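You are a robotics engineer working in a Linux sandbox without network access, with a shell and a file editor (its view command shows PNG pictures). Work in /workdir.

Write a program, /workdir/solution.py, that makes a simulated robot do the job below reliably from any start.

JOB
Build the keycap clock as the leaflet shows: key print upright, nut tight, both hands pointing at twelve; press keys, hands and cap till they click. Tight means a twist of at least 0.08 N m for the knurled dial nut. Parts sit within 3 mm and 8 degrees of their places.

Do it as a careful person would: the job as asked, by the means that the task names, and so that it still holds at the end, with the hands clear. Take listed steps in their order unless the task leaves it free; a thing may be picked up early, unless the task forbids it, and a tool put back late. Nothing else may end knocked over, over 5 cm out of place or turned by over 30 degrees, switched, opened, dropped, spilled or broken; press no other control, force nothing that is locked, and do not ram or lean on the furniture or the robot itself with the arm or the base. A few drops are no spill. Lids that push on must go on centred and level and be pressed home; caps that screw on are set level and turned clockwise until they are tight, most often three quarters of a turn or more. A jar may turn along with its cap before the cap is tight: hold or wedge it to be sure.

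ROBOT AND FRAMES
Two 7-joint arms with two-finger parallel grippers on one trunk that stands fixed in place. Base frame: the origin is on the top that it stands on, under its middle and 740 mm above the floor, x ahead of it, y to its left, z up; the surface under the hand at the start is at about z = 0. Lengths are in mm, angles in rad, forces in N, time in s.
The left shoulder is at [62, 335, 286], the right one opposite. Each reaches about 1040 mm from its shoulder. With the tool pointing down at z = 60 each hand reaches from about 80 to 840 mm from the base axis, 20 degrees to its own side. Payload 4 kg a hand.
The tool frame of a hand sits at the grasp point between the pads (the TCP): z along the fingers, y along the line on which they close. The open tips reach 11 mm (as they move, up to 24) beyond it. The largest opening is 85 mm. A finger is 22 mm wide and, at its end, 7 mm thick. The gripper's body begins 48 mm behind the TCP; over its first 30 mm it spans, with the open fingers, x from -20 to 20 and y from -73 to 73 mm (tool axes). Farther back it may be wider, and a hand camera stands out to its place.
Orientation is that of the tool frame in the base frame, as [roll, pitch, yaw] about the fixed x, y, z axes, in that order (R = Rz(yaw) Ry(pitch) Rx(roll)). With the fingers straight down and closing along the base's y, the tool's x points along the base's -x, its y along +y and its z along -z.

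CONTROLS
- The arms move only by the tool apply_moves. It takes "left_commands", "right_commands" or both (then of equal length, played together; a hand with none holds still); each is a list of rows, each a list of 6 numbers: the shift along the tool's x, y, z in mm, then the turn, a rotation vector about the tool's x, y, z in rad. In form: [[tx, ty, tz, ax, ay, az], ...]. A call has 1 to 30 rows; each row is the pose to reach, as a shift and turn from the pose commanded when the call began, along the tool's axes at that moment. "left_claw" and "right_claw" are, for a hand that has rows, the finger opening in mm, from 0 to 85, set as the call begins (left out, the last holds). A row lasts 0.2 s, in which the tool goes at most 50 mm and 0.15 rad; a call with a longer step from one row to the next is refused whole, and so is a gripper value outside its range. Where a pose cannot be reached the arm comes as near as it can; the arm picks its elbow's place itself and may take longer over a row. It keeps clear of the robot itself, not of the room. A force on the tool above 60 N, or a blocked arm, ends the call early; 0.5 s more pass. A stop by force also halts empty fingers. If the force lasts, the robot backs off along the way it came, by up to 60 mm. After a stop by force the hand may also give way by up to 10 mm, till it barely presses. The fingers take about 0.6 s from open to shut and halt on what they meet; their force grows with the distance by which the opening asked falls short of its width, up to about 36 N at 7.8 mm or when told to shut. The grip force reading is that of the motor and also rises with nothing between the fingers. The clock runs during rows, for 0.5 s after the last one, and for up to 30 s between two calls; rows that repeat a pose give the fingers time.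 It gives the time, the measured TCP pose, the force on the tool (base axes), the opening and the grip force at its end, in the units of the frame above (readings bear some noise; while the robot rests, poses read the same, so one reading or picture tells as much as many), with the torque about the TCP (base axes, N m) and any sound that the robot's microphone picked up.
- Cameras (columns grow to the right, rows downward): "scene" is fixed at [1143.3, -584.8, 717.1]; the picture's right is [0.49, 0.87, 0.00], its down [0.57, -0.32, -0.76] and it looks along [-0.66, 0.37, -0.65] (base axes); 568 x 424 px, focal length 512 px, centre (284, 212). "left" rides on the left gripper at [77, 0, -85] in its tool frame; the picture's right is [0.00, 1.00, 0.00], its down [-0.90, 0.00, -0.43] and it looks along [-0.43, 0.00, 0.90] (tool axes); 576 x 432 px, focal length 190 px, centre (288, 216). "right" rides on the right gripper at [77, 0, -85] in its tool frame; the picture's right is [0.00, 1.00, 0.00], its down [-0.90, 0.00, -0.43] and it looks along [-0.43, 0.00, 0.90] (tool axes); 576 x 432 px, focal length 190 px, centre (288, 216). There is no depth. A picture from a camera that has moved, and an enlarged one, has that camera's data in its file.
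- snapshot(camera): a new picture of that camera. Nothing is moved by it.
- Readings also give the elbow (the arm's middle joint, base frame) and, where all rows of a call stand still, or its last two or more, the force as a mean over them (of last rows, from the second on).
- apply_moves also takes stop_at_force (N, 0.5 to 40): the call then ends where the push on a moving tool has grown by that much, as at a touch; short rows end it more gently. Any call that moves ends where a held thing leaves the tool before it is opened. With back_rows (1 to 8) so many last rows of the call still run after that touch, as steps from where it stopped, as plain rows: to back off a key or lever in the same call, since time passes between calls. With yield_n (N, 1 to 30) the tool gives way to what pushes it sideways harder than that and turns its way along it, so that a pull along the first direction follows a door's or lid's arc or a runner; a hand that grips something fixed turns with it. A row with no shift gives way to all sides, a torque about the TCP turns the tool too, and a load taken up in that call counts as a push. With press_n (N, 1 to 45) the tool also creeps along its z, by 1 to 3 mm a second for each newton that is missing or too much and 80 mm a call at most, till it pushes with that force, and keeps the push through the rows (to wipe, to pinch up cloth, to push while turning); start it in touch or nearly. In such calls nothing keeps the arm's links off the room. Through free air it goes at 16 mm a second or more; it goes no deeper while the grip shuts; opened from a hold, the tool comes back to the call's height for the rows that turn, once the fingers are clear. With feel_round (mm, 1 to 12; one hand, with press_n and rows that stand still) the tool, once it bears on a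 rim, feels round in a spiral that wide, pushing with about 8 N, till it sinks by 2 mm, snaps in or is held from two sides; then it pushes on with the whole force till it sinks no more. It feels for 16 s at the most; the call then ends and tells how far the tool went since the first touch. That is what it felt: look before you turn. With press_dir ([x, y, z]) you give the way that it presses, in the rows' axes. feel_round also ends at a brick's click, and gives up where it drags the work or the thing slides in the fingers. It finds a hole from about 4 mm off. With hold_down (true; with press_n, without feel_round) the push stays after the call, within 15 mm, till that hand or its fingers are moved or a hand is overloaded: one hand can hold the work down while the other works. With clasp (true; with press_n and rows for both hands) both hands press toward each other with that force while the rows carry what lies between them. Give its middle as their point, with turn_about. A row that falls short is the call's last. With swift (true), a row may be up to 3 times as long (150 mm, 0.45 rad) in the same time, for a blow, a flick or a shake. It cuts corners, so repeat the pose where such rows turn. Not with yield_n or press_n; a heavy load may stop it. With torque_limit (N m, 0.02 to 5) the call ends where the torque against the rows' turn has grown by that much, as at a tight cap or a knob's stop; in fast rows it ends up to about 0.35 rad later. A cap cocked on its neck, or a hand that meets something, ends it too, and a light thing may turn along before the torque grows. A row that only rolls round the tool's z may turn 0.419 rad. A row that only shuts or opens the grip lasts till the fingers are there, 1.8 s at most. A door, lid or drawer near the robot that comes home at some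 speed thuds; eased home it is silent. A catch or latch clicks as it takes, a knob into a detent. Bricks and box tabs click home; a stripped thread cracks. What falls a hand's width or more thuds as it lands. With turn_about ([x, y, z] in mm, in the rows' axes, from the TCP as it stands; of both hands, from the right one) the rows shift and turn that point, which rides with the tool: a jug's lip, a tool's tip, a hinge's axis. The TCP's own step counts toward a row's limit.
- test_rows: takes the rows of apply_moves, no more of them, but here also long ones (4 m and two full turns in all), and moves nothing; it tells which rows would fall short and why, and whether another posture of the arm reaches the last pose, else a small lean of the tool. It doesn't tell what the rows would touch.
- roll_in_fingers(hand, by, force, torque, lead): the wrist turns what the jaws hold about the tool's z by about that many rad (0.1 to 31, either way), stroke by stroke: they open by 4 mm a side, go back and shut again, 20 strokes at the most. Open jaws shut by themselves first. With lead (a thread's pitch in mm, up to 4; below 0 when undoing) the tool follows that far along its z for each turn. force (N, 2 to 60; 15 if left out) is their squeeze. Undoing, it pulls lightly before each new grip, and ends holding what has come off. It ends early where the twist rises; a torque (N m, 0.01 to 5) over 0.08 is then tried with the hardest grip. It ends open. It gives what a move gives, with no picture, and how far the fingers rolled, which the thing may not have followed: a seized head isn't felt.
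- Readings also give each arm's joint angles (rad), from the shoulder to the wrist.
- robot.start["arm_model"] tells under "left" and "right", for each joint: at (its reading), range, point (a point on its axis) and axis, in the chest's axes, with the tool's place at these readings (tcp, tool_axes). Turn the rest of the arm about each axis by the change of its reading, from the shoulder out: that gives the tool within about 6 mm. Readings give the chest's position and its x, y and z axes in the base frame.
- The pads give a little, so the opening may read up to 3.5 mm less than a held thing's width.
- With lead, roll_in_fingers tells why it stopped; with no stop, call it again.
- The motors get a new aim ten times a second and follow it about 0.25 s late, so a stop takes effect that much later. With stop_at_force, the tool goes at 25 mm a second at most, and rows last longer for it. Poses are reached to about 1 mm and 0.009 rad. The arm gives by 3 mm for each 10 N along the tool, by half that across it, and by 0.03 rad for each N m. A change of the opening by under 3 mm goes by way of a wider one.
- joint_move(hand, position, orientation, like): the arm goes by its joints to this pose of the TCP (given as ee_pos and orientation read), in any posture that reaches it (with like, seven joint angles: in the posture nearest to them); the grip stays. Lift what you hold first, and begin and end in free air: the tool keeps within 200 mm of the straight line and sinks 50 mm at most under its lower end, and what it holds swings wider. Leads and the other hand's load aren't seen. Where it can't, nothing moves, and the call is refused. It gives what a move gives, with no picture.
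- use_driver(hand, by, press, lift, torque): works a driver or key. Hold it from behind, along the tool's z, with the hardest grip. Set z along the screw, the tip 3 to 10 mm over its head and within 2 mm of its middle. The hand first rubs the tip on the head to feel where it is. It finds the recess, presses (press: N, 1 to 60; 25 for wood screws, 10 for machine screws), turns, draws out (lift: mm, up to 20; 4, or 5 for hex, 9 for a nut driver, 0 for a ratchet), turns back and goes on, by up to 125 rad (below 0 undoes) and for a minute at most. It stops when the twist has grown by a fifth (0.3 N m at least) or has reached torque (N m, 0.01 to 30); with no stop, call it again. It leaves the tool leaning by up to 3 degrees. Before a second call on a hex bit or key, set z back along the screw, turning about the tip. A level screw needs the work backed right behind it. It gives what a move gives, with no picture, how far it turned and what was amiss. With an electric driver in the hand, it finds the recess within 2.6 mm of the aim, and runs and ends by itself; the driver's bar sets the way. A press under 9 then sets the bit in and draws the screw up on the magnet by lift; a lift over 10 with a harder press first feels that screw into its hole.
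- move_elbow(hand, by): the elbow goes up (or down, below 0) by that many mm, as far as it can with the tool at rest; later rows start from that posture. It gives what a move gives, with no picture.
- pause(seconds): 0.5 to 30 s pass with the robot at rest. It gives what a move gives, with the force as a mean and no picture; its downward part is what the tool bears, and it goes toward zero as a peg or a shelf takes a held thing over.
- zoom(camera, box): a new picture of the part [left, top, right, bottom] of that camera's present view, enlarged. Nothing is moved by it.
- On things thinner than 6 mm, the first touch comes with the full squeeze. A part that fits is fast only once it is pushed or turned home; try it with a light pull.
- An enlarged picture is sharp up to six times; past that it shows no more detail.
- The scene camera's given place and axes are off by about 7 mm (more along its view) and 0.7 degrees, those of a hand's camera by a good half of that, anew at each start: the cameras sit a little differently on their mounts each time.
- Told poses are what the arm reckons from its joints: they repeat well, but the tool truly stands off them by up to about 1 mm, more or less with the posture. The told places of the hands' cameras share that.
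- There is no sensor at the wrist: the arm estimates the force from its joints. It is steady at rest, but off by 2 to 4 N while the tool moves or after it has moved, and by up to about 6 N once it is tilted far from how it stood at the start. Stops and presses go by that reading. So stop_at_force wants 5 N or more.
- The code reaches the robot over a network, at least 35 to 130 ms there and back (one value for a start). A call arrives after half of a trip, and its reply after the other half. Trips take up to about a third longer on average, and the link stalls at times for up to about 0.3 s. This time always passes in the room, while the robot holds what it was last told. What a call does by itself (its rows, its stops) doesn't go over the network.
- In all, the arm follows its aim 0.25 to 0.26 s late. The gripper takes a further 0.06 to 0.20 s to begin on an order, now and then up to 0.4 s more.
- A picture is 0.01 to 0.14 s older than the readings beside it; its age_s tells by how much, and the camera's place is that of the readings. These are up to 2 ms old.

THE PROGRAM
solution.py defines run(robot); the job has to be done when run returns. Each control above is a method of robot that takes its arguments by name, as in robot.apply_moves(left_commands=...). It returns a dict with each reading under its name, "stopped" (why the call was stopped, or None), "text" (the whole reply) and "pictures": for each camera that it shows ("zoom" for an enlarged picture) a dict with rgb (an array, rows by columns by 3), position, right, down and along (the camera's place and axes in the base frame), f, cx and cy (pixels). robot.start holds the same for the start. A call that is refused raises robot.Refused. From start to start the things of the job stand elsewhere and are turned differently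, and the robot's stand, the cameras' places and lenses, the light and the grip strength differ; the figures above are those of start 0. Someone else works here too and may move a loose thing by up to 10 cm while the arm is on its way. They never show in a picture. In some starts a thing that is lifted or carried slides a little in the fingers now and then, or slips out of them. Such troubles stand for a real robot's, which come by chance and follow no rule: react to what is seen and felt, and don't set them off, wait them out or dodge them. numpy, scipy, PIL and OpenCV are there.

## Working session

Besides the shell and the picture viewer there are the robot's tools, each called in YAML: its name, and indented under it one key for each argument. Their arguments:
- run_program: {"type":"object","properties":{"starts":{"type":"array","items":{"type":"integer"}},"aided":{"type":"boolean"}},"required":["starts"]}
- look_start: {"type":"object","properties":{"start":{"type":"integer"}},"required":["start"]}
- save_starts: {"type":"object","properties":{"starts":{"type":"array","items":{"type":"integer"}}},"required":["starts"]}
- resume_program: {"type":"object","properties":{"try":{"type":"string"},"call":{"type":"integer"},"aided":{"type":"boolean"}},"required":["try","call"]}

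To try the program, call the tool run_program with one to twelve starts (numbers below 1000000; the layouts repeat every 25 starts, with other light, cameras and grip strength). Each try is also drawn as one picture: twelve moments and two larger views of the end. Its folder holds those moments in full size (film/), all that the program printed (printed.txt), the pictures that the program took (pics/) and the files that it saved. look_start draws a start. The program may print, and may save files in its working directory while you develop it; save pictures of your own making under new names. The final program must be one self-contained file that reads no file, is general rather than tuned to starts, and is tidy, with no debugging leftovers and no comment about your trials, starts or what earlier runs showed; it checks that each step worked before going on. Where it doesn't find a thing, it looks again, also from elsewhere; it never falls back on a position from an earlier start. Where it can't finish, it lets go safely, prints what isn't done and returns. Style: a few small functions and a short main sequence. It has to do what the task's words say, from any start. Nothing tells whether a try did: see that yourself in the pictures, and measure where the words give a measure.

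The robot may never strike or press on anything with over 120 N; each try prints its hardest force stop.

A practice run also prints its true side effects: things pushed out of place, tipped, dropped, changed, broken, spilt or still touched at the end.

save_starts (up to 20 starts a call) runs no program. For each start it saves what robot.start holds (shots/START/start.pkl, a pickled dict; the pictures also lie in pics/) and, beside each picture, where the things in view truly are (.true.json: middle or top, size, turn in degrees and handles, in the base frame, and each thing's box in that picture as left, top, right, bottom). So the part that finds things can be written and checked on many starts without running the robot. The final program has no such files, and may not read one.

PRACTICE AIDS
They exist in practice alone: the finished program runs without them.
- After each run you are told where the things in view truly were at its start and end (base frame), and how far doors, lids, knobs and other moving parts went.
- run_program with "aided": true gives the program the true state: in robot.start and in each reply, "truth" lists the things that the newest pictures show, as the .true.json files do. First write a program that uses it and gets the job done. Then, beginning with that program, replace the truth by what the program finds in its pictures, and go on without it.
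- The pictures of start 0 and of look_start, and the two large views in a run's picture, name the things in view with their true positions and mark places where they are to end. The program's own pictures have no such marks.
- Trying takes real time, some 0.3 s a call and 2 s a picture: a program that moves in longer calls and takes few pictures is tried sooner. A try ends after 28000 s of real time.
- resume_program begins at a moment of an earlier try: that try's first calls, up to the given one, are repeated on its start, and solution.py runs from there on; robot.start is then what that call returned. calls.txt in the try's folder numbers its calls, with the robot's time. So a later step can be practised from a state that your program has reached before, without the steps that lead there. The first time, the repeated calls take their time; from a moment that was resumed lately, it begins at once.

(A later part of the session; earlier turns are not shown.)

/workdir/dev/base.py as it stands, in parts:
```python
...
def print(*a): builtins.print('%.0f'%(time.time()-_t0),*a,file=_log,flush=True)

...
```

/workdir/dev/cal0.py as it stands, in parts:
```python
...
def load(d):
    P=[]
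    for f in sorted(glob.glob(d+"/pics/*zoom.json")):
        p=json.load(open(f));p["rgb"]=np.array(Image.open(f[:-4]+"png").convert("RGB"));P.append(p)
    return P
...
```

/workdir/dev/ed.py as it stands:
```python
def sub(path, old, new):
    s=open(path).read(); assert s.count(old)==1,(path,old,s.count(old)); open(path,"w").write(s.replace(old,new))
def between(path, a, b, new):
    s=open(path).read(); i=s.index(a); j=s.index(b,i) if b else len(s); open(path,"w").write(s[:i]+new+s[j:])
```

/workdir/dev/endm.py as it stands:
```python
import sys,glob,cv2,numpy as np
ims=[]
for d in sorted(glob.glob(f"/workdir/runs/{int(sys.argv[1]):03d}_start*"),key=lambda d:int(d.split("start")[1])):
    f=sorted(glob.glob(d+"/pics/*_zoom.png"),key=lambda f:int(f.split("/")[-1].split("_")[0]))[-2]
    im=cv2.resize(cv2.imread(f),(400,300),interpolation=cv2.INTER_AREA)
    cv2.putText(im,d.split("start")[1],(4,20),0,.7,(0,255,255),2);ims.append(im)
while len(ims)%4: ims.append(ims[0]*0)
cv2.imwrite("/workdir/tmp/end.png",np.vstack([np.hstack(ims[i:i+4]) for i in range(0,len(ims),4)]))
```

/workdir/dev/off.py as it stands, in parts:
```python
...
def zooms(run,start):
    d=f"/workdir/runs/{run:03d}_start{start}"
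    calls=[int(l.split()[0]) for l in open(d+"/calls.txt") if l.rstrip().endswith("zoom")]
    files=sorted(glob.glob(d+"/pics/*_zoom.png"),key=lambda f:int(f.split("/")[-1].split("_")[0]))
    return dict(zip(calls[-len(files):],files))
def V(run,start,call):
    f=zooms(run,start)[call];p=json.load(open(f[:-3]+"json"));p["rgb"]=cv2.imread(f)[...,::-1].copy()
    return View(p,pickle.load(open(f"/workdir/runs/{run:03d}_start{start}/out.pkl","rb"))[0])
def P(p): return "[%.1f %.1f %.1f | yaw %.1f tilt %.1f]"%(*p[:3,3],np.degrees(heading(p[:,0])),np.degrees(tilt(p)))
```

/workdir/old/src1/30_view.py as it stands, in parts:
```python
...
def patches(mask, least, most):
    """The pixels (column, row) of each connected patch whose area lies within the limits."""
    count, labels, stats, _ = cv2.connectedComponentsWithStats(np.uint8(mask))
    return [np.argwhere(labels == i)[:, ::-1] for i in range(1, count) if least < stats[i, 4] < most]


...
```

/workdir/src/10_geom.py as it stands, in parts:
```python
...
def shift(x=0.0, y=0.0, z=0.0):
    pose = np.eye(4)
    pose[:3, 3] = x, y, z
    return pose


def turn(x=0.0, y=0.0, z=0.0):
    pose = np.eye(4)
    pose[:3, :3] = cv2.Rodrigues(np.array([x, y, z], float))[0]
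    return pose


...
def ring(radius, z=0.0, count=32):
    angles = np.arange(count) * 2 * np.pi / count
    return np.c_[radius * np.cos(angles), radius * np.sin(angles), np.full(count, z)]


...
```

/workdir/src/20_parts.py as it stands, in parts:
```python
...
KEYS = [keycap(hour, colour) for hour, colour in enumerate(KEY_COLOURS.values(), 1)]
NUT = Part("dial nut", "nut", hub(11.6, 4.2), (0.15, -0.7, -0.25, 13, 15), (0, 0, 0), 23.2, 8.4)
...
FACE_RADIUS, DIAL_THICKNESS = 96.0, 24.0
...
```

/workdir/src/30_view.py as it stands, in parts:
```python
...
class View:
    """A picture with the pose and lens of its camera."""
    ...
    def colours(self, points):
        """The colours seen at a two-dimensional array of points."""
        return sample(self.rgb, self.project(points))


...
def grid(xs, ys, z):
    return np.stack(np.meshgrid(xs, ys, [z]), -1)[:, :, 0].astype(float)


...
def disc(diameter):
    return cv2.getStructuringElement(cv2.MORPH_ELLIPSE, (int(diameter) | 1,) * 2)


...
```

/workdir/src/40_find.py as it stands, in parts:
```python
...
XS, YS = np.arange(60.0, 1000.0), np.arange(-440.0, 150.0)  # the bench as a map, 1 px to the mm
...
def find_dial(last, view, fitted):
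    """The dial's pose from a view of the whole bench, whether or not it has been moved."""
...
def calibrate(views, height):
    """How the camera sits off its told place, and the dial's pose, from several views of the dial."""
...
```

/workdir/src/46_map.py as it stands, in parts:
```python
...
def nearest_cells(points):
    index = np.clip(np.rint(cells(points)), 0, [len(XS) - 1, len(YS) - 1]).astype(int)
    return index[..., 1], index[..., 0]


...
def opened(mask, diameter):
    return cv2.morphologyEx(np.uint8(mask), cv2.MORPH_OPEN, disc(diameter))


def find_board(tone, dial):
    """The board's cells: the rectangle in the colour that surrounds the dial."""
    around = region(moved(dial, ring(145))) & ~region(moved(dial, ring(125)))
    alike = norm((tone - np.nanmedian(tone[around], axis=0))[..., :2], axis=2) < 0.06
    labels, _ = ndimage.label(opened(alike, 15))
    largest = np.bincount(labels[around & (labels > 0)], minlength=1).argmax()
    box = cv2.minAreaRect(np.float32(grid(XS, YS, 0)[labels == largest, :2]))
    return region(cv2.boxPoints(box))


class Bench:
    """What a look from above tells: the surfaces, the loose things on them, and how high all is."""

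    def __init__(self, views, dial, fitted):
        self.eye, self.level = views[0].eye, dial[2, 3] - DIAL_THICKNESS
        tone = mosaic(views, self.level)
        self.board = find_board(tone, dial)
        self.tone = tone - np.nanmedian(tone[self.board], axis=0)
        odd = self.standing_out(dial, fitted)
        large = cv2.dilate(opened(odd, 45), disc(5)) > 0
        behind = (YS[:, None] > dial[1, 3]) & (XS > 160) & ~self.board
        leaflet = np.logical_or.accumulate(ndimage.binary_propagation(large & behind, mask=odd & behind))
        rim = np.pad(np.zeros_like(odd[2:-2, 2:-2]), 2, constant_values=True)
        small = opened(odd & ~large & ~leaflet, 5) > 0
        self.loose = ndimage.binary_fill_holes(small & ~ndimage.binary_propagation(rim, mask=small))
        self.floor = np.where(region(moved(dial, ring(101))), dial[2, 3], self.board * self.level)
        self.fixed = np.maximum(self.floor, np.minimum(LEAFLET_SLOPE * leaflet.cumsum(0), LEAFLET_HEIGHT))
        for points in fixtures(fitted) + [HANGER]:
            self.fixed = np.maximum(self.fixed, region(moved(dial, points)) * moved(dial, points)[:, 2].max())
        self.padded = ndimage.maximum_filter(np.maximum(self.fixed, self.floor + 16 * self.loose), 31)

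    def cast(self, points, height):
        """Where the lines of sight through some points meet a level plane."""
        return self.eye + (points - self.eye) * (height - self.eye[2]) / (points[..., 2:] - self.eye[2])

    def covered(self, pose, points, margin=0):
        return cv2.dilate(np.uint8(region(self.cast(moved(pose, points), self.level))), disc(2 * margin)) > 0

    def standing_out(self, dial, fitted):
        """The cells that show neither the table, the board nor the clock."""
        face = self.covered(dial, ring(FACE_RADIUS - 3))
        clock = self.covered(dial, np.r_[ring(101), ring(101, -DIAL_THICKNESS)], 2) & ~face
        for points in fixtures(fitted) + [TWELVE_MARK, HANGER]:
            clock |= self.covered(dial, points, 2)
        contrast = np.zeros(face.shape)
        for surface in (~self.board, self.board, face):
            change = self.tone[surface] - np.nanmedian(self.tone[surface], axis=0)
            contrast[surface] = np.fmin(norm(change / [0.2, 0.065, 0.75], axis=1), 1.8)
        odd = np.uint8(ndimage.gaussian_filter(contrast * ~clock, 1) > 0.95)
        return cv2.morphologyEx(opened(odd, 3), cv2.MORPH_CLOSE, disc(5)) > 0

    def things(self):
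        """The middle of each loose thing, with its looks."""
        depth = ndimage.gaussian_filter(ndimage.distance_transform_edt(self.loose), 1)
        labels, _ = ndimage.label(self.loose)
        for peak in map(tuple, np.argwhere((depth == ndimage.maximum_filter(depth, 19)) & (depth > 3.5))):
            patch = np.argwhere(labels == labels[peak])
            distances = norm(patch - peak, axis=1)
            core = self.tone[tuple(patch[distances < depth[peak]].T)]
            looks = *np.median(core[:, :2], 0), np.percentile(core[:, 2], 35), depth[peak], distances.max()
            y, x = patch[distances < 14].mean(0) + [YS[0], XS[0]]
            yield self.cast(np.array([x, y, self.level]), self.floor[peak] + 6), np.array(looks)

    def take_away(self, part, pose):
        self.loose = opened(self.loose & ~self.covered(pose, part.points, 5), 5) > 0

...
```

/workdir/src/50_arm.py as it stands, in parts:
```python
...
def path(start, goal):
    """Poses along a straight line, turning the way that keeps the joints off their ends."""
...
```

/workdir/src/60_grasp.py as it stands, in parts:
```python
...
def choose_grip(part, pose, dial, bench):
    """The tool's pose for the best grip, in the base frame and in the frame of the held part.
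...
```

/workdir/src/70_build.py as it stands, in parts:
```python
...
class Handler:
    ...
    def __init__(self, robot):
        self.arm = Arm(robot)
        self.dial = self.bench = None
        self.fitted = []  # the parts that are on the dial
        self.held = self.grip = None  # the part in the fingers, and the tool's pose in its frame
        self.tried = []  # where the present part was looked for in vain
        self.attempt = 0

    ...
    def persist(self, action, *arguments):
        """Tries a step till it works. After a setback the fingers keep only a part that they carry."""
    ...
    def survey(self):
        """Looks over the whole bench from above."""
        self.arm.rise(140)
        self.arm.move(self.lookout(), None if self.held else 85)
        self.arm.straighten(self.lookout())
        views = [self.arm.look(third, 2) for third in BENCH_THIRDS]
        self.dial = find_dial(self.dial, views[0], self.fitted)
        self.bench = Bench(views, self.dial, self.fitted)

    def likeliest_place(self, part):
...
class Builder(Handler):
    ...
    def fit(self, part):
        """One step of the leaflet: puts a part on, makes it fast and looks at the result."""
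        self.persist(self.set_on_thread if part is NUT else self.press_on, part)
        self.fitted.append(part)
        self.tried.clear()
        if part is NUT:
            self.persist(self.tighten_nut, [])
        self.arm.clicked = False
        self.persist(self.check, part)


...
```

run_program:
  starts: [12,13,14,15,16,17,18,19,20,21]
  aided: false

```text
start 12: the program ran to its end; ended at 1003 s after 685 calls; force stops 0; side effects: none; picture: runs/023_start12/film.png
truly, at the start (base frame, mm): round clock dial middle [520.0, -140.0, 38.0], turned 0.0 degrees; function keycap middle [649.0, -181.0, 16.0], turned -103.0 degrees; function keycap middle [284.0, -272.0, 16.0], turned -1.0 degrees; function keycap middle [863.0, -239.0, 16.0], turned 17.0 degrees; function keycap middle [200.0, -135.0, 16.0], turned -44.0 degrees; function keycap middle [323.0, -345.0, 8.0], turned 75.0 degrees; function keycap middle [740.0, -190.0, 16.0], turned 8.0 degrees; function keycap middle [297.0, -166.0, 16.0], turned 65.0 degrees; function keycap middle [865.0, -154.0, 16.0], turned 62.0 degrees; function keycap middle [727.0, -362.0, 7.0], turned -58.0 degrees; function keycap middle [340.0, -168.0, 16.0], turned 119.0 degrees; function keycap middle [758.0, -227.0, 16.0], turned 77.0 degrees; function keycap middle [200.0, -273.0, 16.0], turned -132.0 degrees; knurled dial nut middle [326.0, -64.0, 14.0], turned -44.0 degrees; hour hand middle [251.0, -59.0, 13.0], turned 53.0 degrees; minute hand middle [700.0, -86.0, 13.0], turned 0.0 degrees
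truly, at the end (base frame, mm): round clock dial middle [525.0, -136.0, 38.0], turned -15.0 degrees; function keycap middle [580.0, -89.0, 40.0], turned -15.0 degrees; function keycap middle [600.0, -125.0, 40.0], turned -15.0 degrees; function keycap middle [600.0, -166.0, 40.0], turned -16.0 degrees; function keycap middle [579.0, -202.0, 40.0], turned -14.0 degrees; function keycap middle [543.0, -223.0, 40.0], turned -15.0 degrees; function keycap middle [502.0, -223.0, 40.0], turned -15.0 degrees; function keycap middle [466.0, -202.0, 40.0], turned -15.0 degrees; function keycap middle [446.0, -166.0, 40.0], turned -16.0 degrees; function keycap middle [446.0, -124.0, 40.0], turned -15.0 degrees; function keycap middle [467.0, -89.0, 40.0], turned -15.0 degrees; function keycap middle [502.0, -68.0, 40.0], turned -16.0 degrees; function keycap middle [544.0, -68.0, 40.0], turned -15.0 degrees; knurled dial nut middle [523.0, -145.0, 38.0], turned -85.0 degrees; hour hand middle [528.0, -128.0, 48.0], turned -15.0 degrees; minute hand middle [531.0, -117.0, 57.0], turned -15.0 degrees

start 13: the program ran to its end; ended at 1124 s after 732 calls; force stops 0; side effects: none; picture: runs/023_start13/film.png
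truly, at the start (base frame, mm): round clock dial middle [568.0, -149.0, 38.0], turned -1.0 degrees; function keycap middle [711.0, -187.0, 16.0], turned -19.0 degrees; function keycap middle [346.0, -296.0, 16.0], turned -115.0 degrees; function keycap middle [830.0, -240.0, 16.0], turned -96.0 degrees; function keycap middle [322.0, -184.0, 16.0], turned -132.0 degrees; function keycap middle [439.0, -286.0, 16.0], turned 164.0 degrees; function keycap middle [767.0, -151.0, 16.0], turned -95.0 degrees; function keycap middle [358.0, -133.0, 16.0], turned -18.0 degrees; function keycap middle [838.0, -168.0, 16.0], turned 162.0 degrees; function keycap middle [711.0, -317.0, 16.0], turned -74.0 degrees; function keycap middle [407.0, -196.0, 16.0], turned -10.0 degrees; function keycap middle [769.0, -243.0, 16.0], turned -6.0 degrees; function keycap middle [208.0, -230.0, 16.0], turned 129.0 degrees; knurled dial nut middle [402.0, -69.0, 14.0], turned 13.0 degrees; hour hand middle [243.0, -84.0, 13.0], turned 170.0 degrees; minute hand middle [728.0, -60.0, 13.0], turned 25.0 degrees
truly, at the end (base frame, mm): round clock dial middle [570.0, -141.0, 38.0], turned -2.0 degrees; function keycap middle [611.0, -83.0, 40.0], turned -2.0 degrees; function keycap middle [640.0, -113.0, 40.0], turned -2.0 degrees; function keycap middle [649.0, -153.0, 40.0], turned -2.0 degrees; function keycap middle [637.0, -193.0, 40.0], turned -1.0 degrees; function keycap middle [607.0, -221.0, 40.0], turned -1.0 degrees; function keycap middle [567.0, -231.0, 40.0], turned -2.0 degrees; function keycap middle [527.0, -219.0, 40.0], turned -2.0 degrees; function keycap middle [499.0, -189.0, 40.0], turned -2.0 degrees; function keycap middle [489.0, -148.0, 40.0], turned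 -2.0 degrees; function keycap middle [501.0, -109.0, 40.0], turned -2.0 degrees; function keycap middle [531.0, -80.0, 40.0], turned -1.0 degrees; function keycap middle [572.0, -71.0, 40.0], turned -2.0 degrees; knurled dial nut middle [569.0, -151.0, 38.0], turned -3.0 degrees; hour hand middle [570.0, -132.0, 48.0], turned -2.0 degrees; minute hand middle [570.0, -121.0, 57.0], turned -2.0 degrees

start 14: the program ran to its end; ended at 1010 s after 699 calls; force stops 0; side effects: none; picture: runs/023_start14/film.png
truly, at the start (base frame, mm): round clock dial middle [520.0, -140.0, 38.0], turned 0.0 degrees; function keycap middle [713.0, -235.0, 16.0], turned -125.0 degrees; function keycap middle [317.0, -354.0, 7.0], turned -177.0 degrees; function keycap middle [829.0, -273.0, 16.0], turned -126.0 degrees; function keycap middle [215.0, -216.0, 16.0], turned -65.0 degrees; function keycap middle [419.0, -344.0, 7.0], turned 175.0 degrees; function keycap middle [732.0, -160.0, 16.0], turned -158.0 degrees; function keycap middle [302.0, -216.0, 16.0], turned 87.0 degrees; function keycap middle [802.0, -213.0, 16.0], turned -18.0 degrees; function keycap middle [675.0, -358.0, 7.0], turned 64.0 degrees; function keycap middle [394.0, -184.0, 16.0], turned -138.0 degrees; function keycap middle [747.0, -312.0, 16.0], turned 99.0 degrees; function keycap middle [208.0, -317.0, 16.0], turned 128.0 degrees; knurled dial nut middle [375.0, -94.0, 14.0], turned -91.0 degrees; hour hand middle [288.0, -95.0, 13.0], turned 95.0 degrees; minute hand middle [666.0, -112.0, 13.0], turned -170.0 degrees
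truly, at the end (base frame, mm): round clock dial middle [524.0, -144.0, 38.0], turned -4.0 degrees; function keycap middle [567.0, -88.0, 40.0], turned -4.0 degrees; function keycap middle [595.0, -119.0, 40.0], turned -4.0 degrees; function keycap middle [603.0, -159.0, 40.0], turned -4.0 degrees; function keycap middle [589.0, -199.0, 40.0], turned -3.0 degrees; function keycap middle [558.0, -226.0, 40.0], turned -4.0 degrees; function keycap middle [517.0, -234.0, 40.0], turned -4.0 degrees; function keycap middle [478.0, -220.0, 40.0], turned -5.0 degrees; function keycap middle [451.0, -189.0, 40.0], turned -4.0 degrees; function keycap middle [443.0, -149.0, 40.0], turned -4.0 degrees; function keycap middle [456.0, -109.0, 40.0], turned -4.0 degrees; function keycap middle [488.0, -82.0, 40.0], turned -5.0 degrees; function keycap middle [528.0, -74.0, 40.0], turned -4.0 degrees; knurled dial nut middle [523.0, -154.0, 38.0], turned -108.0 degrees; hour hand middle [524.0, -136.0, 48.0], turned -4.0 degrees; minute hand middle [525.0, -125.0, 57.0], turned -4.0 degrees

start 15: the program ran to its end; ended at 1158 s after 765 calls; force stops 0; side effects: none; picture: runs/023_start15/film.png
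truly, at the start (base frame, mm): round clock dial middle [520.0, -122.0, 38.0], turned -21.0 degrees; function keycap middle [685.0, -170.0, 16.0], turned 28.0 degrees; function keycap middle [394.0, -362.0, 7.0], turned -67.0 degrees; function keycap middle [850.0, -322.0, 16.0], turned -19.0 degrees; function keycap middle [194.0, -182.0, 16.0], turned -92.0 degrees; function keycap middle [347.0, -260.0, 16.0], turned -174.0 degrees; function keycap middle [758.0, -176.0, 16.0], turned -71.0 degrees; function keycap middle [300.0, -190.0, 16.0], turned 3.0 degrees; function keycap middle [813.0, -199.0, 16.0], turned 87.0 degrees; function keycap middle [647.0, -349.0, 7.0], turned 93.0 degrees; function keycap middle [360.0, -190.0, 16.0], turned -9.0 degrees; function keycap middle [765.0, -314.0, 16.0], turned -164.0 degrees; function keycap middle [195.0, -215.0, 16.0], turned 177.0 degrees; knurled dial nut middle [331.0, -111.0, 14.0], turned 138.0 degrees; hour hand middle [215.0, -92.0, 13.0], turned 28.0 degrees; minute hand middle [691.0, -84.0, 13.0], turned -24.0 degrees
truly, at the end (base frame, mm): round clock dial middle [521.0, -116.0, 38.0], turned -27.0 degrees; function keycap middle [584.0, -81.0, 40.0], turned -27.0 degrees; function keycap middle [596.0, -121.0, 40.0], turned -26.0 degrees; function keycap middle [588.0, -161.0, 40.0], turned -27.0 degrees; function keycap middle [560.0, -192.0, 40.0], turned -27.0 degrees; function keycap middle [520.0, -205.0, 40.0], turned -27.0 degrees; function keycap middle [480.0, -196.0, 40.0], turned -27.0 degrees; function keycap middle [449.0, -168.0, 40.0], turned -26.0 degrees; function keycap middle [436.0, -129.0, 40.0], turned -26.0 degrees; function keycap middle [445.0, -88.0, 40.0],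 turned -26.0 degrees; function keycap middle [473.0, -57.0, 40.0], turned -27.0 degrees; function keycap middle [512.0, -45.0, 40.0], turned -27.0 degrees; function keycap middle [553.0, -53.0, 40.0], turned -26.0 degrees; knurled dial nut middle [516.0, -125.0, 38.0], turned 111.0 degrees; hour hand middle [525.0, -108.0, 48.0], turned -27.0 degrees; minute hand middle [530.0, -99.0, 57.0], turned -27.0 degrees

start 16: the program ran to its end; ended at 924 s after 622 calls; force stops 0; side effects: none; picture: runs/023_start16/film.png
truly, at the start (base frame, mm): round clock dial middle [520.0, -140.0, 38.0], turned 0.0 degrees; function keycap middle [647.0, -214.0, 16.0], turned 34.0 degrees; function keycap middle [300.0, -260.0, 16.0], turned -3.0 degrees; function keycap middle [841.0, -283.0, 16.0], turned -68.0 degrees; function keycap middle [224.0, -123.0, 16.0], turned 50.0 degrees; function keycap middle [386.0, -241.0, 16.0], turned -118.0 degrees; function keycap middle [758.0, -144.0, 16.0], turned -140.0 degrees; function keycap middle [300.0, -190.0, 16.0], turned 3.0 degrees; function keycap middle [849.0, -142.0, 16.0], turned 51.0 degrees; function keycap middle [707.0, -232.0, 16.0], turned 95.0 degrees; function keycap middle [317.0, -153.0, 16.0], turned -81.0 degrees; function keycap middle [744.0, -288.0, 16.0], turned 105.0 degrees; function keycap middle [253.0, -274.0, 16.0], turned 14.0 degrees; knurled dial nut middle [322.0, -55.0, 14.0], turned 28.0 degrees; hour hand middle [239.0, -59.0, 13.0], turned -10.0 degrees; minute hand middle [721.0, -57.0, 13.0], turned -14.0 degrees
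truly, at the end (base frame, mm): round clock dial middle [522.0, -140.0, 38.0], turned 0.0 degrees; function keycap middle [563.0, -81.0, 40.0], turned 1.0 degrees; function keycap middle [592.0, -110.0, 40.0], turned 0.0 degrees; function keycap middle [602.0, -150.0, 40.0], turned 0.0 degrees; function keycap middle [592.0, -190.0, 40.0], turned 0.0 degrees; function keycap middle [562.0, -219.0, 40.0], turned 0.0 degrees; function keycap middle [522.0, -230.0, 40.0], turned 0.0 degrees; function keycap middle [482.0, -219.0, 40.0], turned 0.0 degrees; function keycap middle [453.0, -190.0, 40.0], turned 1.0 degrees; function keycap middle [442.0, -150.0, 40.0], turned 1.0 degrees; function keycap middle [453.0, -110.0, 40.0], turned 0.0 degrees; function keycap middle [500.0, -239.0, 40.0], turned -25.0 degrees; function keycap middle [253.0, -274.0, 16.0], turned 14.0 degrees; knurled dial nut middle [322.0, -55.0, 14.0], turned 28.0 degrees; hour hand middle [239.0, -59.0, 13.0], turned -10.0 degrees; minute hand middle [721.0, -57.0, 13.0], turned -14.0 degrees
Not done: key F11, key F12, dial nut, hour hand, minute hand, cap (it was not found).

start 17: the program ran to its end; ended at 1085 s after 713 calls; force stops 0; side effects: none; picture: runs/023_start17/film.png
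truly, at the start (base frame, mm): round clock dial middle [521.0, -127.0, 38.0], turned 0.0 degrees; function keycap middle [653.0, -215.0, 16.0], turned -108.0 degrees; function keycap middle [320.0, -247.0, 16.0], turned 27.0 degrees; function keycap middle [740.0, -347.0, 7.0], turned 56.0 degrees; function keycap middle [226.0, -211.0, 16.0], turned 63.0 degrees; function keycap middle [339.0, -302.0, 16.0], turned 69.0 degrees; function keycap middle [750.0, -167.0, 16.0], turned -45.0 degrees; function keycap middle [284.0, -157.0, 16.0], turned 164.0 degrees; function keycap middle [879.0, -224.0, 16.0], turned 18.0 degrees; function keycap middle [640.0, -333.0, 8.0], turned 172.0 degrees; function keycap middle [338.0, -185.0, 16.0], turned -159.0 degrees; function keycap middle [755.0, -287.0, 16.0], turned 154.0 degrees; function keycap middle [267.0, -296.0, 16.0], turned 126.0 degrees; knurled dial nut middle [367.0, -99.0, 14.0], turned -48.0 degrees; hour hand middle [292.0, -62.0, 13.0], turned -29.0 degrees; minute hand middle [666.0, -113.0, 13.0], turned 36.0 degrees
truly, at the end (base frame, mm): round clock dial middle [522.0, -121.0, 38.0], turned -4.0 degrees; function keycap middle [566.0, -65.0, 40.0], turned -5.0 degrees; function keycap middle [593.0, -96.0, 40.0], turned -5.0 degrees; function keycap middle [601.0, -137.0, 40.0], turned -5.0 degrees; function keycap middle [587.0, -176.0, 40.0], turned -4.0 degrees; function keycap middle [556.0, -203.0, 40.0], turned -4.0 degrees; function keycap middle [515.0, -211.0, 40.0], turned -4.0 degrees; function keycap middle [476.0, -197.0, 40.0], turned -4.0 degrees; function keycap middle [449.0, -166.0, 40.0], turned -4.0 degrees; function keycap middle [441.0, -125.0, 40.0], turned -4.0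 degrees; function keycap middle [455.0, -86.0, 40.0], turned -4.0 degrees; function keycap middle [486.0, -59.0, 40.0], turned -5.0 degrees; function keycap middle [527.0, -51.0, 40.0], turned -4.0 degrees; knurled dial nut middle [521.0, -131.0, 38.0], turned -59.0 degrees; hour hand middle [522.0, -112.0, 48.0], turned -4.0 degrees; minute hand middle [523.0, -102.0, 57.0], turned -4.0 degrees

start 18: the program ran to its end; ended at 1074 s after 731 calls; force stops 0; side effects: none; picture: runs/023_start18/film.png
truly, at the start (base frame, mm): round clock dial middle [541.0, -169.0, 38.0], turned -91.0 degrees; function keycap middle [709.0, -193.0, 16.0], turned 106.0 degrees; function keycap middle [290.0, -291.0, 16.0], turned 48.0 degrees; function keycap middle [834.0, -312.0, 16.0], turned 78.0 degrees; function keycap middle [221.0, -150.0, 16.0], turned -16.0 degrees; function keycap middle [381.0, -273.0, 16.0], turned -132.0 degrees; function keycap middle [775.0, -222.0, 16.0], turned -148.0 degrees; function keycap middle [288.0, -188.0, 16.0], turned -121.0 degrees; function keycap middle [819.0, -218.0, 16.0], turned -177.0 degrees; function keycap middle [722.0, -238.0, 16.0], turned -89.0 degrees; function keycap middle [382.0, -162.0, 16.0], turned -42.0 degrees; function keycap middle [752.0, -359.0, 7.0], turned -173.0 degrees; function keycap middle [228.0, -281.0, 16.0], turned 39.0 degrees; knurled dial nut middle [350.0, -73.0, 14.0], turned -164.0 degrees; hour hand middle [292.0, -92.0, 13.0], turned 147.0 degrees; minute hand middle [736.0, -103.0, 13.0], turned 35.0 degrees
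truly, at the end (base frame, mm): round clock dial middle [546.0, -169.0, 38.0], turned -102.0 degrees; function keycap middle [597.0, -221.0, 40.0], turned -102.0 degrees; function keycap middle [562.0, -243.0, 40.0], turned -102.0 degrees; function keycap middle [521.0, -246.0, 40.0], turned -102.0 degrees; function keycap middle [484.0, -227.0, 40.0], turned -103.0 degrees; function keycap middle [461.0, -192.0, 40.0], turned -102.0 degrees; function keycap middle [459.0, -151.0, 40.0], turned -103.0 degrees; function keycap middle [477.0, -114.0, 40.0], turned -102.0 degrees; function keycap middle [512.0, -91.0, 40.0], turned -102.0 degrees; function keycap middle [553.0, -89.0, 40.0], turned -103.0 degrees; function keycap middle [590.0, -108.0, 40.0], turned -102.0 degrees; function keycap middle [613.0, -142.0, 40.0], turned -102.0 degrees; function keycap middle [615.0, -184.0, 40.0], turned -102.0 degrees; knurled dial nut middle [537.0, -167.0, 38.0], turned 167.0 degrees; hour hand middle [555.0, -171.0, 48.0], turned -102.0 degrees; minute hand middle [566.0, -173.0, 57.0], turned -102.0 degrees

start 19: the program ran to its end; ended at 1171 s after 773 calls; force stops 0; side effects: none; picture: runs/023_start19/film.png
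truly, at the start (base frame, mm): round clock dial middle [498.0, -194.0, 38.0], turned 85.0 degrees; function keycap middle [647.0, -234.0, 16.0], turned 28.0 degrees; function keycap middle [284.0, -283.0, 16.0], turned 80.0 degrees; function keycap middle [805.0, -346.0, 7.0], turned 56.0 degrees; function keycap middle [142.0, -239.0, 16.0], turned -119.0 degrees; function keycap middle [333.0, -321.0, 16.0], turned 135.0 degrees; function keycap middle [727.0, -218.0, 16.0], turned 174.0 degrees; function keycap middle [263.0, -218.0, 16.0], turned -110.0 degrees; function keycap middle [804.0, -163.0, 16.0], turned -55.0 degrees; function keycap middle [684.0, -304.0, 16.0], turned 175.0 degrees; function keycap middle [348.0, -167.0, 16.0], turned 48.0 degrees; function keycap middle [727.0, -288.0, 16.0], turned 128.0 degrees; function keycap middle [202.0, -255.0, 16.0], turned -166.0 degrees; knurled dial nut middle [341.0, -122.0, 14.0], turned 56.0 degrees; hour hand middle [243.0, -93.0, 13.0], turned -10.0 degrees; minute hand middle [682.0, -103.0, 13.0], turned -118.0 degrees
truly, at the end (base frame, mm): round clock dial middle [502.0, -199.0, 38.0], turned 74.0 degrees; function keycap middle [456.0, -144.0, 40.0], turned 73.0 degrees; function keycap middle [492.0, -124.0, 40.0], turned 73.0 degrees; function keycap middle [534.0, -125.0, 40.0], turned 73.0 degrees; function keycap middle [569.0, -146.0, 40.0], turned 73.0 degrees; function keycap middle [589.0, -182.0, 40.0], turned 73.0 degrees; function keycap middle [588.0, -224.0, 40.0], turned 73.0 degrees; function keycap middle [567.0, -259.0, 40.0], turned 73.0 degrees; function keycap middle [530.0, -279.0, 40.0], turned 74.0 degrees; function keycap middle [489.0, -278.0, 40.0], turned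 72.0 degrees; function keycap middle [454.0, -257.0, 40.0], turned 73.0 degrees; function keycap middle [434.0, -220.0, 40.0], turned 74.0 degrees; function keycap middle [434.0, -179.0, 40.0], turned 73.0 degrees; knurled dial nut middle [511.0, -201.0, 38.0], turned 29.0 degrees; hour hand middle [494.0, -196.0, 48.0], turned 73.0 degrees; minute hand middle [483.0, -193.0, 57.0], turned 74.0 degrees

start 20: the program ran to its end; ended at 1119 s after 758 calls; force stops 0; side effects: none; picture: runs/023_start20/film.png
truly, at the start (base frame, mm): round clock dial middle [520.0, -140.0, 38.0], turned 0.0 degrees; function keycap middle [654.0, -225.0, 16.0], turned -20.0 degrees; function keycap middle [274.0, -298.0, 16.0], turned -134.0 degrees; function keycap middle [832.0, -354.0, 8.0], turned -176.0 degrees; function keycap middle [220.0, -161.0, 16.0], turned 149.0 degrees; function keycap middle [336.0, -356.0, 7.0], turned -131.0 degrees; function keycap middle [754.0, -215.0, 16.0], turned -8.0 degrees; function keycap middle [283.0, -239.0, 16.0], turned 83.0 degrees; function keycap middle [790.0, -209.0, 16.0], turned -33.0 degrees; function keycap middle [680.0, -260.0, 16.0], turned -10.0 degrees; function keycap middle [323.0, -220.0, 16.0], turned -141.0 degrees; function keycap middle [764.0, -267.0, 16.0], turned -15.0 degrees; function keycap middle [154.0, -289.0, 16.0], turned -178.0 degrees; knurled dial nut middle [372.0, -146.0, 14.0], turned -103.0 degrees; hour hand middle [291.0, -101.0, 13.0], turned -163.0 degrees; minute hand middle [704.0, -81.0, 13.0], turned 132.0 degrees
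truly, at the end (base frame, mm): round clock dial middle [521.0, -140.0, 38.0], turned -5.0 degrees; function keycap middle [566.0, -84.0, 40.0], turned -5.0 degrees; function keycap middle [592.0, -116.0, 40.0], turned -4.0 degrees; function keycap middle [600.0, -157.0, 40.0], turned -4.0 degrees; function keycap middle [585.0, -195.0, 40.0], turned -5.0 degrees; function keycap middle [554.0, -222.0, 40.0], turned -5.0 degrees; function keycap middle [513.0, -229.0, 40.0], turned -5.0 degrees; function keycap middle [474.0, -215.0, 40.0], turned -4.0 degrees; function keycap middle [447.0, -184.0, 40.0], turned -5.0 degrees; function keycap middle [440.0, -143.0, 40.0], turned -5.0 degrees; function keycap middle [454.0, -104.0, 40.0], turned -5.0 degrees; function keycap middle [486.0, -77.0, 40.0], turned -5.0 degrees; function keycap middle [527.0, -70.0, 40.0], turned -5.0 degrees; knurled dial nut middle [520.0, -150.0, 38.0], turned -116.0 degrees; hour hand middle [521.0, -131.0, 48.0], turned -5.0 degrees; minute hand middle [523.0, -121.0, 57.0], turned -5.0 degrees

start 21: the program ran to its end; ended at 1005 s after 666 calls; force stops 0; side effects: none; picture: runs/023_start21/film.png
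truly, at the start (base frame, mm): round clock dial middle [525.0, -142.0, 38.0], turned 0.0 degrees; function keycap middle [663.0, -206.0, 16.0], turned 132.0 degrees; function keycap middle [320.0, -266.0, 16.0], turned -160.0 degrees; function keycap middle [791.0, -327.0, 16.0], turned -121.0 degrees; function keycap middle [195.0, -178.0, 16.0], turned -162.0 degrees; function keycap middle [355.0, -331.0, 16.0], turned -44.0 degrees; function keycap middle [726.0, -169.0, 16.0], turned 43.0 degrees; function keycap middle [305.0, -192.0, 16.0], turned 3.0 degrees; function keycap middle [794.0, -208.0, 16.0], turned -75.0 degrees; function keycap middle [655.0, -314.0, 16.0], turned -140.0 degrees; function keycap middle [395.0, -205.0, 16.0], turned -18.0 degrees; function keycap middle [713.0, -271.0, 16.0], turned 13.0 degrees; function keycap middle [280.0, -312.0, 16.0], turned -122.0 degrees; knurled dial nut middle [380.0, -143.0, 14.0], turned 46.0 degrees; hour hand middle [333.0, -42.0, 13.0], turned -43.0 degrees; minute hand middle [684.0, -80.0, 13.0], turned 89.0 degrees
truly, at the end (base frame, mm): round clock dial middle [530.0, -135.0, 38.0], turned -11.0 degrees; function keycap middle [581.0, -84.0, 40.0], turned -11.0 degrees; function keycap middle [604.0, -119.0, 40.0], turned -11.0 degrees; function keycap middle [607.0, -160.0, 40.0], turned -11.0 degrees; function keycap middle [588.0, -197.0, 40.0], turned -11.0 degrees; function keycap middle [554.0, -220.0, 40.0], turned -12.0 degrees; function keycap middle [513.0, -223.0, 40.0], turned -11.0 degrees; function keycap middle [475.0, -205.0, 40.0], turned -11.0 degrees; function keycap middle [452.0, -170.0, 40.0], turned -12.0 degrees; function keycap middle [450.0, -129.0, 40.0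], turned -11.0 degrees; function keycap middle [468.0, -92.0, 40.0], turned -11.0 degrees; function keycap middle [502.0, -69.0, 40.0], turned -12.0 degrees; function keycap middle [544.0, -66.0, 40.0], turned -11.0 degrees; knurled dial nut middle [528.0, -144.0, 38.0], turned 34.0 degrees; hour hand middle [532.0, -126.0, 48.0], turned -11.0 degrees; minute hand middle [534.0, -116.0, 57.0], turned -11.0 degrees
```

```bash
cd /workdir; python dev/endm.py 23; for d in runs/023_*; do echo -n "${d##*_}:$(grep -c joint_move $d/calls.txt) "; done; echo; grep joint_move runs/023_start16/calls.txt | cut -d' ' -f1 | tr '\n' ' '
cat >> dev/off.py <<'EOF'
import os
def raw(run,start,call):
    f=zooms(run,start)[call];p=json.load(open(f[:-3]+"json"));p["rgb"]=cv2.imread(f)[...,::-1].copy();return p
def surveys(run,start): return [int(l.split()[0]) for l in open(f"/workdir/runs/{run:03d}_start{start}/calls.txt") if "joint_move" in l]
def recal(run,start):
    m,dial=calibrate([View(raw(run,start,c)) for c in list(zooms(run,start))[1:6]],35)
    f=f"/workdir/runs/{run:03d}_start{start}/out.pkl"
    if not os.path.exists(f): pickle.dump((m,[]),open(f,"wb"))
    return dial
EOF
cat > dev/t11.py <<'EOF'
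exec(open("/workdir/dev/off.py").read())
dial=recal(23,16);ims=[]
for n in surveys(23,16)[-3:]:
    vs=[V(23,16,n+i) for i in(1,2,3)];dial=find_dial(dial,vs[0],KEYS[:10]);b=Bench(vs,dial,KEYS[:10])
    im=vs[0].colours(grid(XS,YS,b.level));odd=b.standing_out(dial,KEYS[:10])
    r,c=nearest_cells(b.cast(dial[:3,3],b.level));sl=np.s_[r-120:r+120,c-120:c+120]
    im=cv2.resize(im[sl][::-1],None,fx=2,fy=2);o=cv2.resize(np.uint8(odd[sl][::-1]),None,fx=2,fy=2)
    cv2.drawContours(im,cv2.findContours(o,1,1)[0],-1,(255,0,255));ims.append(im)
    print([(p[:2].round(),l) for p,l in b.things() if norm(p-dial[:3,3])<130], b.tone[nearest_cells(b.cast(np.array([500,-239,46.]),b.level))], b.tone[r+20,c+20])
cv2.imwrite("tmp/a.png",np.hstack(ims)[...,::-1])
EOF
python dev/t11.py
```

```text
start12:17 start13:17 start14:17 start15:19 start16:29 start17:19 start18:19 start19:18 start20:19 start21:17 
2 17 47 77 124 155 186 221 253 301 331 364 383 396 411 426 440 454 467 482 497 512 526 541 553 568 582 597 611 [] [-0.08  0.07  0.03] [-0.14  0.02  0.32]
[] [-0.08  0.07  0.04] [-0.14  0.02  0.29]
[] [-0.08  0.07  0.02] [-0.14  0.02  0.3 ]
```

View /workdir/tmp/a.png

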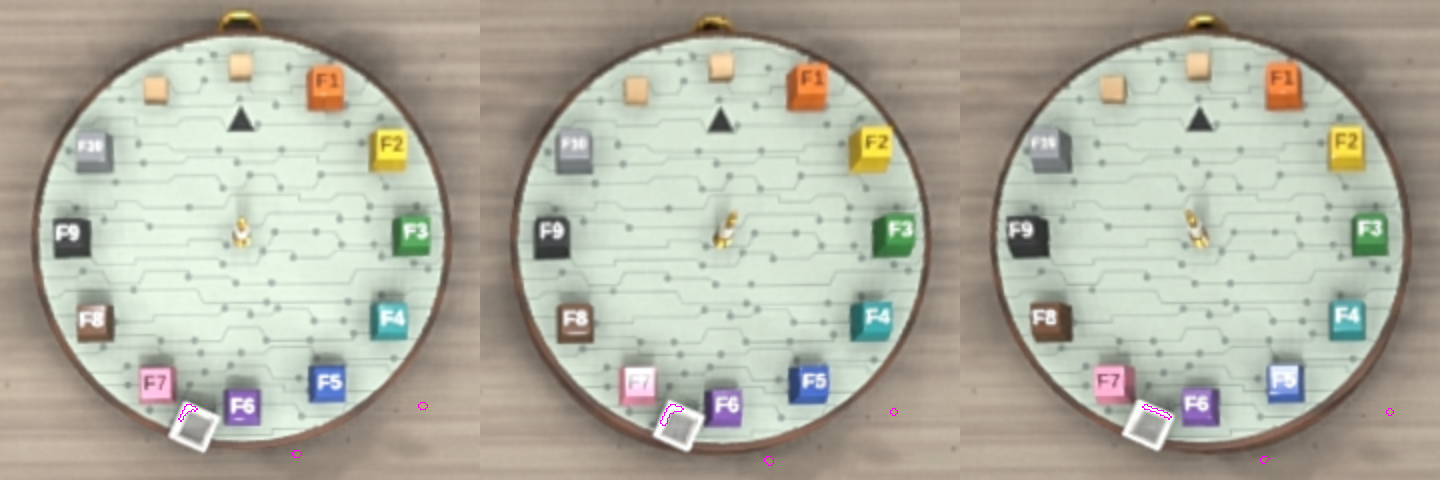

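View /workdir/tmp/end.png

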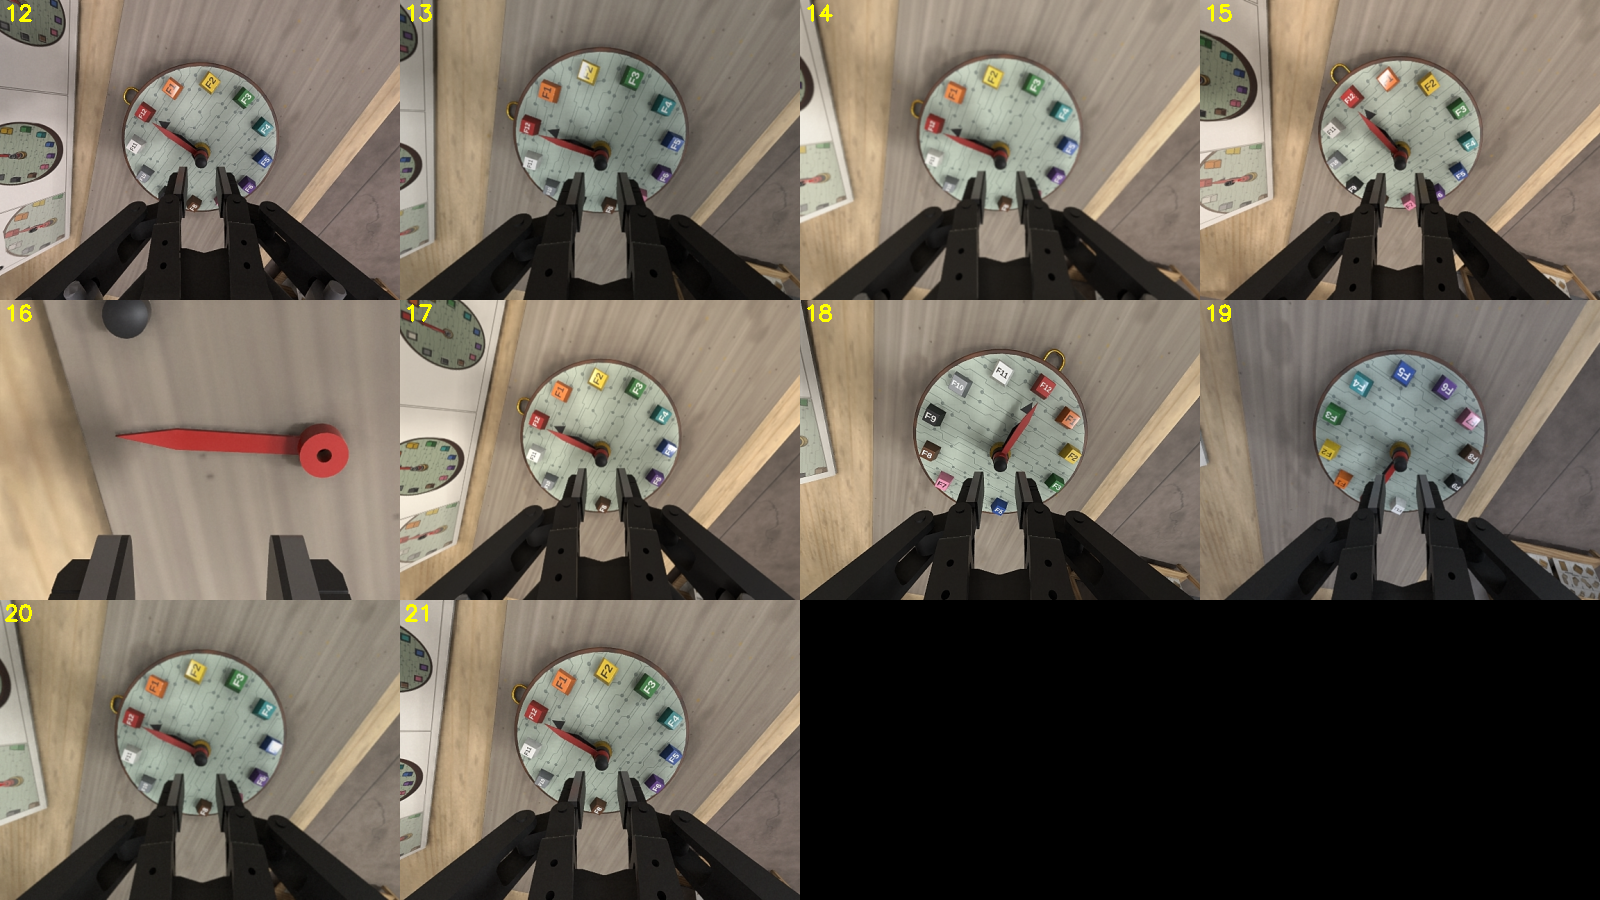

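```bash
cd /workdir && PYTHONPATH=dev python - <<'EOF'
from ed import *
sub("src/46_map.py","def find_board(",'''def patches(contrast):
    """The cells in which a contrast is over one, but for specks and thin lines."""
    over = ndimage.gaussian_filter(np.fmin(contrast, 1.8), 1) > 0.95
    return cv2.morphologyEx(opened(over, 3), cv2.MORPH_CLOSE, disc(5)) > 0


def find_board(''')
sub("src/46_map.py","""    def __init__(self, views, dial, fitted):
        self.eye, self.level = views[0].eye, dial[2, 3] - DIAL_THICKNESS
""","""    def __init__(self, views, dial, fitted, earlier=None):
        self.eye, self.dial, self.level = views[0].eye, dial, dial[2, 3] - DIAL_THICKNESS
""")
sub("src/46_map.py","""        odd = self.standing_out(dial, fitted)
""","""        odd = self.standing_out(dial, fitted)
        if earlier and norm(earlier.eye - self.eye) < 5 and norm(earlier.dial - dial) < 1.5:
            odd |= self.changed_since(earlier)
""")
between("src/46_map.py","            contrast[surface] = np.fmin(","    def things(self):",
'''            contrast[surface] = norm(change / [0.2, 0.065, 0.75], axis=1)
        return patches(np.where(clock, 0, contrast))

    def changed_since(self, earlier):
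        """The cells on and around the clock that differ from an earlier look from the same place."""
        change = norm((self.tone - earlier.tone) / [0.08, 0.06, 0.3], axis=2)
        return patches(np.where(self.covered(self.dial, ring(125)), change, 0))

''')
sub("src/70_build.py","""        self.bench = Bench(views, self.dial, self.fitted)
""","""        self.bench = Bench(views, self.dial, self.fitted, self.first_look)
        self.first_look = self.first_look or self.bench
""")
sub("src/70_build.py","""        self.tried = []  # where""","""        self.first_look = None  # the bench as it was before the present part was touched
        self.tried = []  # where""")
sub("src/70_build.py","""        self.persist(self.set_on_thread if part is NUT else self.press_on, part)
        self.fitted.append(part)
        self.tried.clear()
""","""        self.first_look, self.tried = None, []
        self.persist(self.set_on_thread if part is NUT else self.press_on, part)
        self.fitted.append(part)
""")
EOF
cat > dev/t11.py <<'EOF'
exec(open("/workdir/dev/off.py").read())
def bench(run,start,n,dial,fitted,earlier=None):
    vs=[V(run,start,n+i) for i in(1,2,3)];dial=find_dial(dial,vs[0],fitted);b=Bench(vs,dial,fitted,earlier);b.view=vs[0];return b
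def show(b):
    im=b.view.colours(grid(XS,YS,b.level))
    r,c=nearest_cells(b.cast(b.dial[:3,3],b.level));sl=np.s_[r-130:r+130,c-130:c+130]
    im=im[sl][::-1].copy();cv2.drawContours(im,cv2.findContours(np.uint8(b.loose[sl][::-1]),1,1)[0],-1,(255,0,255));return im
ims=[]
dial=recal(23,16);b0=bench(23,16,364,dial,KEYS[:10])
for n in (411,454,497):
    b=bench(23,16,n,b0.dial,KEYS[:10],b0);ims.append(show(b))
    print(norm(b.eye-b0.eye).round(1),norm(b.dial-b0.dial).round(1),[(p.round(),np.log1p(((l-KEYS[10].looks)/[.08,.08,.2,1.7,6])**2).sum().round(1)) for p,l in b.things() if norm(p-dial[:3,3])<130])
pose=shift(500,-239,46.2)@turn(z=np.radians(-25))@turn(x=np.pi)
b.take_away(KEYS[10],pose);t=time.time()
try: print([P(x) for x in choose_grip(KEYS[10],pose,b.dial,b)],time.time()-t)
except Setback as e: print(e)
for start in (12,13,14,21):
    dial=recal(23,start);S=surveys(23,start)[1:]
    for k in (10,3)[:1+(start<21)]:
        b0=bench(23,start,S[k],dial,KEYS[:k]);b=bench(23,start,S[k+1],b0.dial,KEYS[:k],b0);ims.append(show(b));print(start,k,norm(b.eye-b0.eye).round(1),norm(b.dial-b0.dial).round(1),end="; ")
cv2.imwrite("tmp/a.png",np.vstack([np.hstack(ims[:5]),np.hstack(ims[5:10])])[...,::-1])
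EOF
python dev/t11.py
```

```text
0.7 0.3 [(array([ 501., -235.,   39.]), np.float64(4.4)), (array([ 483., -222.,   39.]), np.float64(9.8)), (array([ 602., -148.,   39.]), np.float64(7.5)), (array([ 591., -109.,   39.]), np.float64(8.1)), (array([563., -80.,  39.]), np.float64(12.2)), (array([522., -38.,  15.]), np.float64(11.6))]
0.9 0.2 [(array([ 502., -235.,   39.]), np.float64(1.9)), (array([ 593., -109.,   39.]), np.float64(11.7))]
0.8 0.3 [(array([ 501., -235.,   39.]), np.float64(3.0)), (array([ 592., -109.,   39.]), np.float64(10.7)), (array([562., -82.,  39.]), np.float64(13.1))]
['[494.0 -260.8 53.8 | yaw -105.3 tilt 135.0]', '[0.0 22.6 -7.6 | yaw 90.0 tilt 45.0]'] 2.417271614074707
12 10 0.6 0.3; 12 3 1.2 0.6; 13 10 0.8 0.4; 13 3 0.9 0.3; 14 10 0.4 0.1; 14 3 1.0 0.3; 21 10 1.1 1.0; 
```

View /workdir/tmp/a.png

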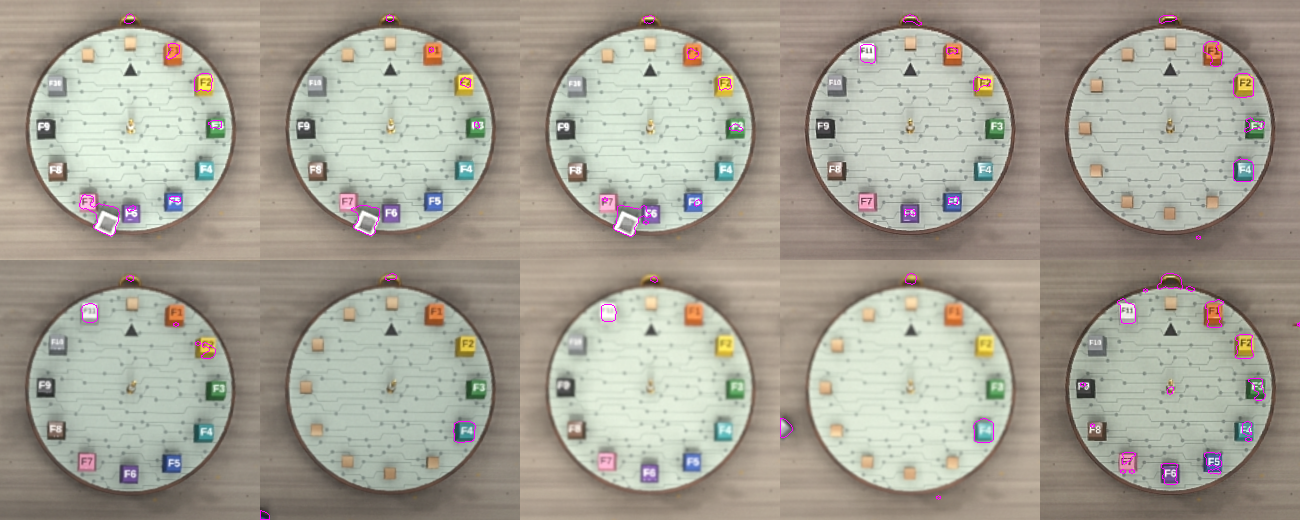

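```bash
cd /workdir && PYTHONPATH=dev python - <<'EOF'
from ed import *
sub("src/46_map.py","""        change = norm((self.tone - earlier.tone) / [0.08, 0.06, 0.3], axis=2)
""","""        nearest = np.clip(self.tone, cv2.erode(earlier.tone, disc(3)), cv2.dilate(earlier.tone, disc(3)))
        change = norm((self.tone - nearest) / [0.08, 0.06, 0.3], axis=2)
""")
EOF
python dev/t11.py; ./build dev/harness.py
```

```text
0.7 0.3 [(array([ 501., -235.,   39.]), np.float64(2.0))]
0.9 0.2 [(array([ 502., -235.,   39.]), np.float64(1.8))]
0.8 0.3 [(array([ 502., -235.,   39.]), np.float64(1.9))]
['[488.7 -233.7 63.9 | yaw 155.0 tilt 140.0]', '[-12.4 -0.0 -17.7 | yaw 180.0 tilt 40.0]'] 0.4823439121246338
12 10 0.6 0.3; 12 3 1.2 0.6; 13 10 0.8 0.4; 13 3 0.9 0.3; 14 10 0.4 0.1; 14 3 1.0 0.3; 21 10 1.1 1.0; undefined set() 1145 lines
```

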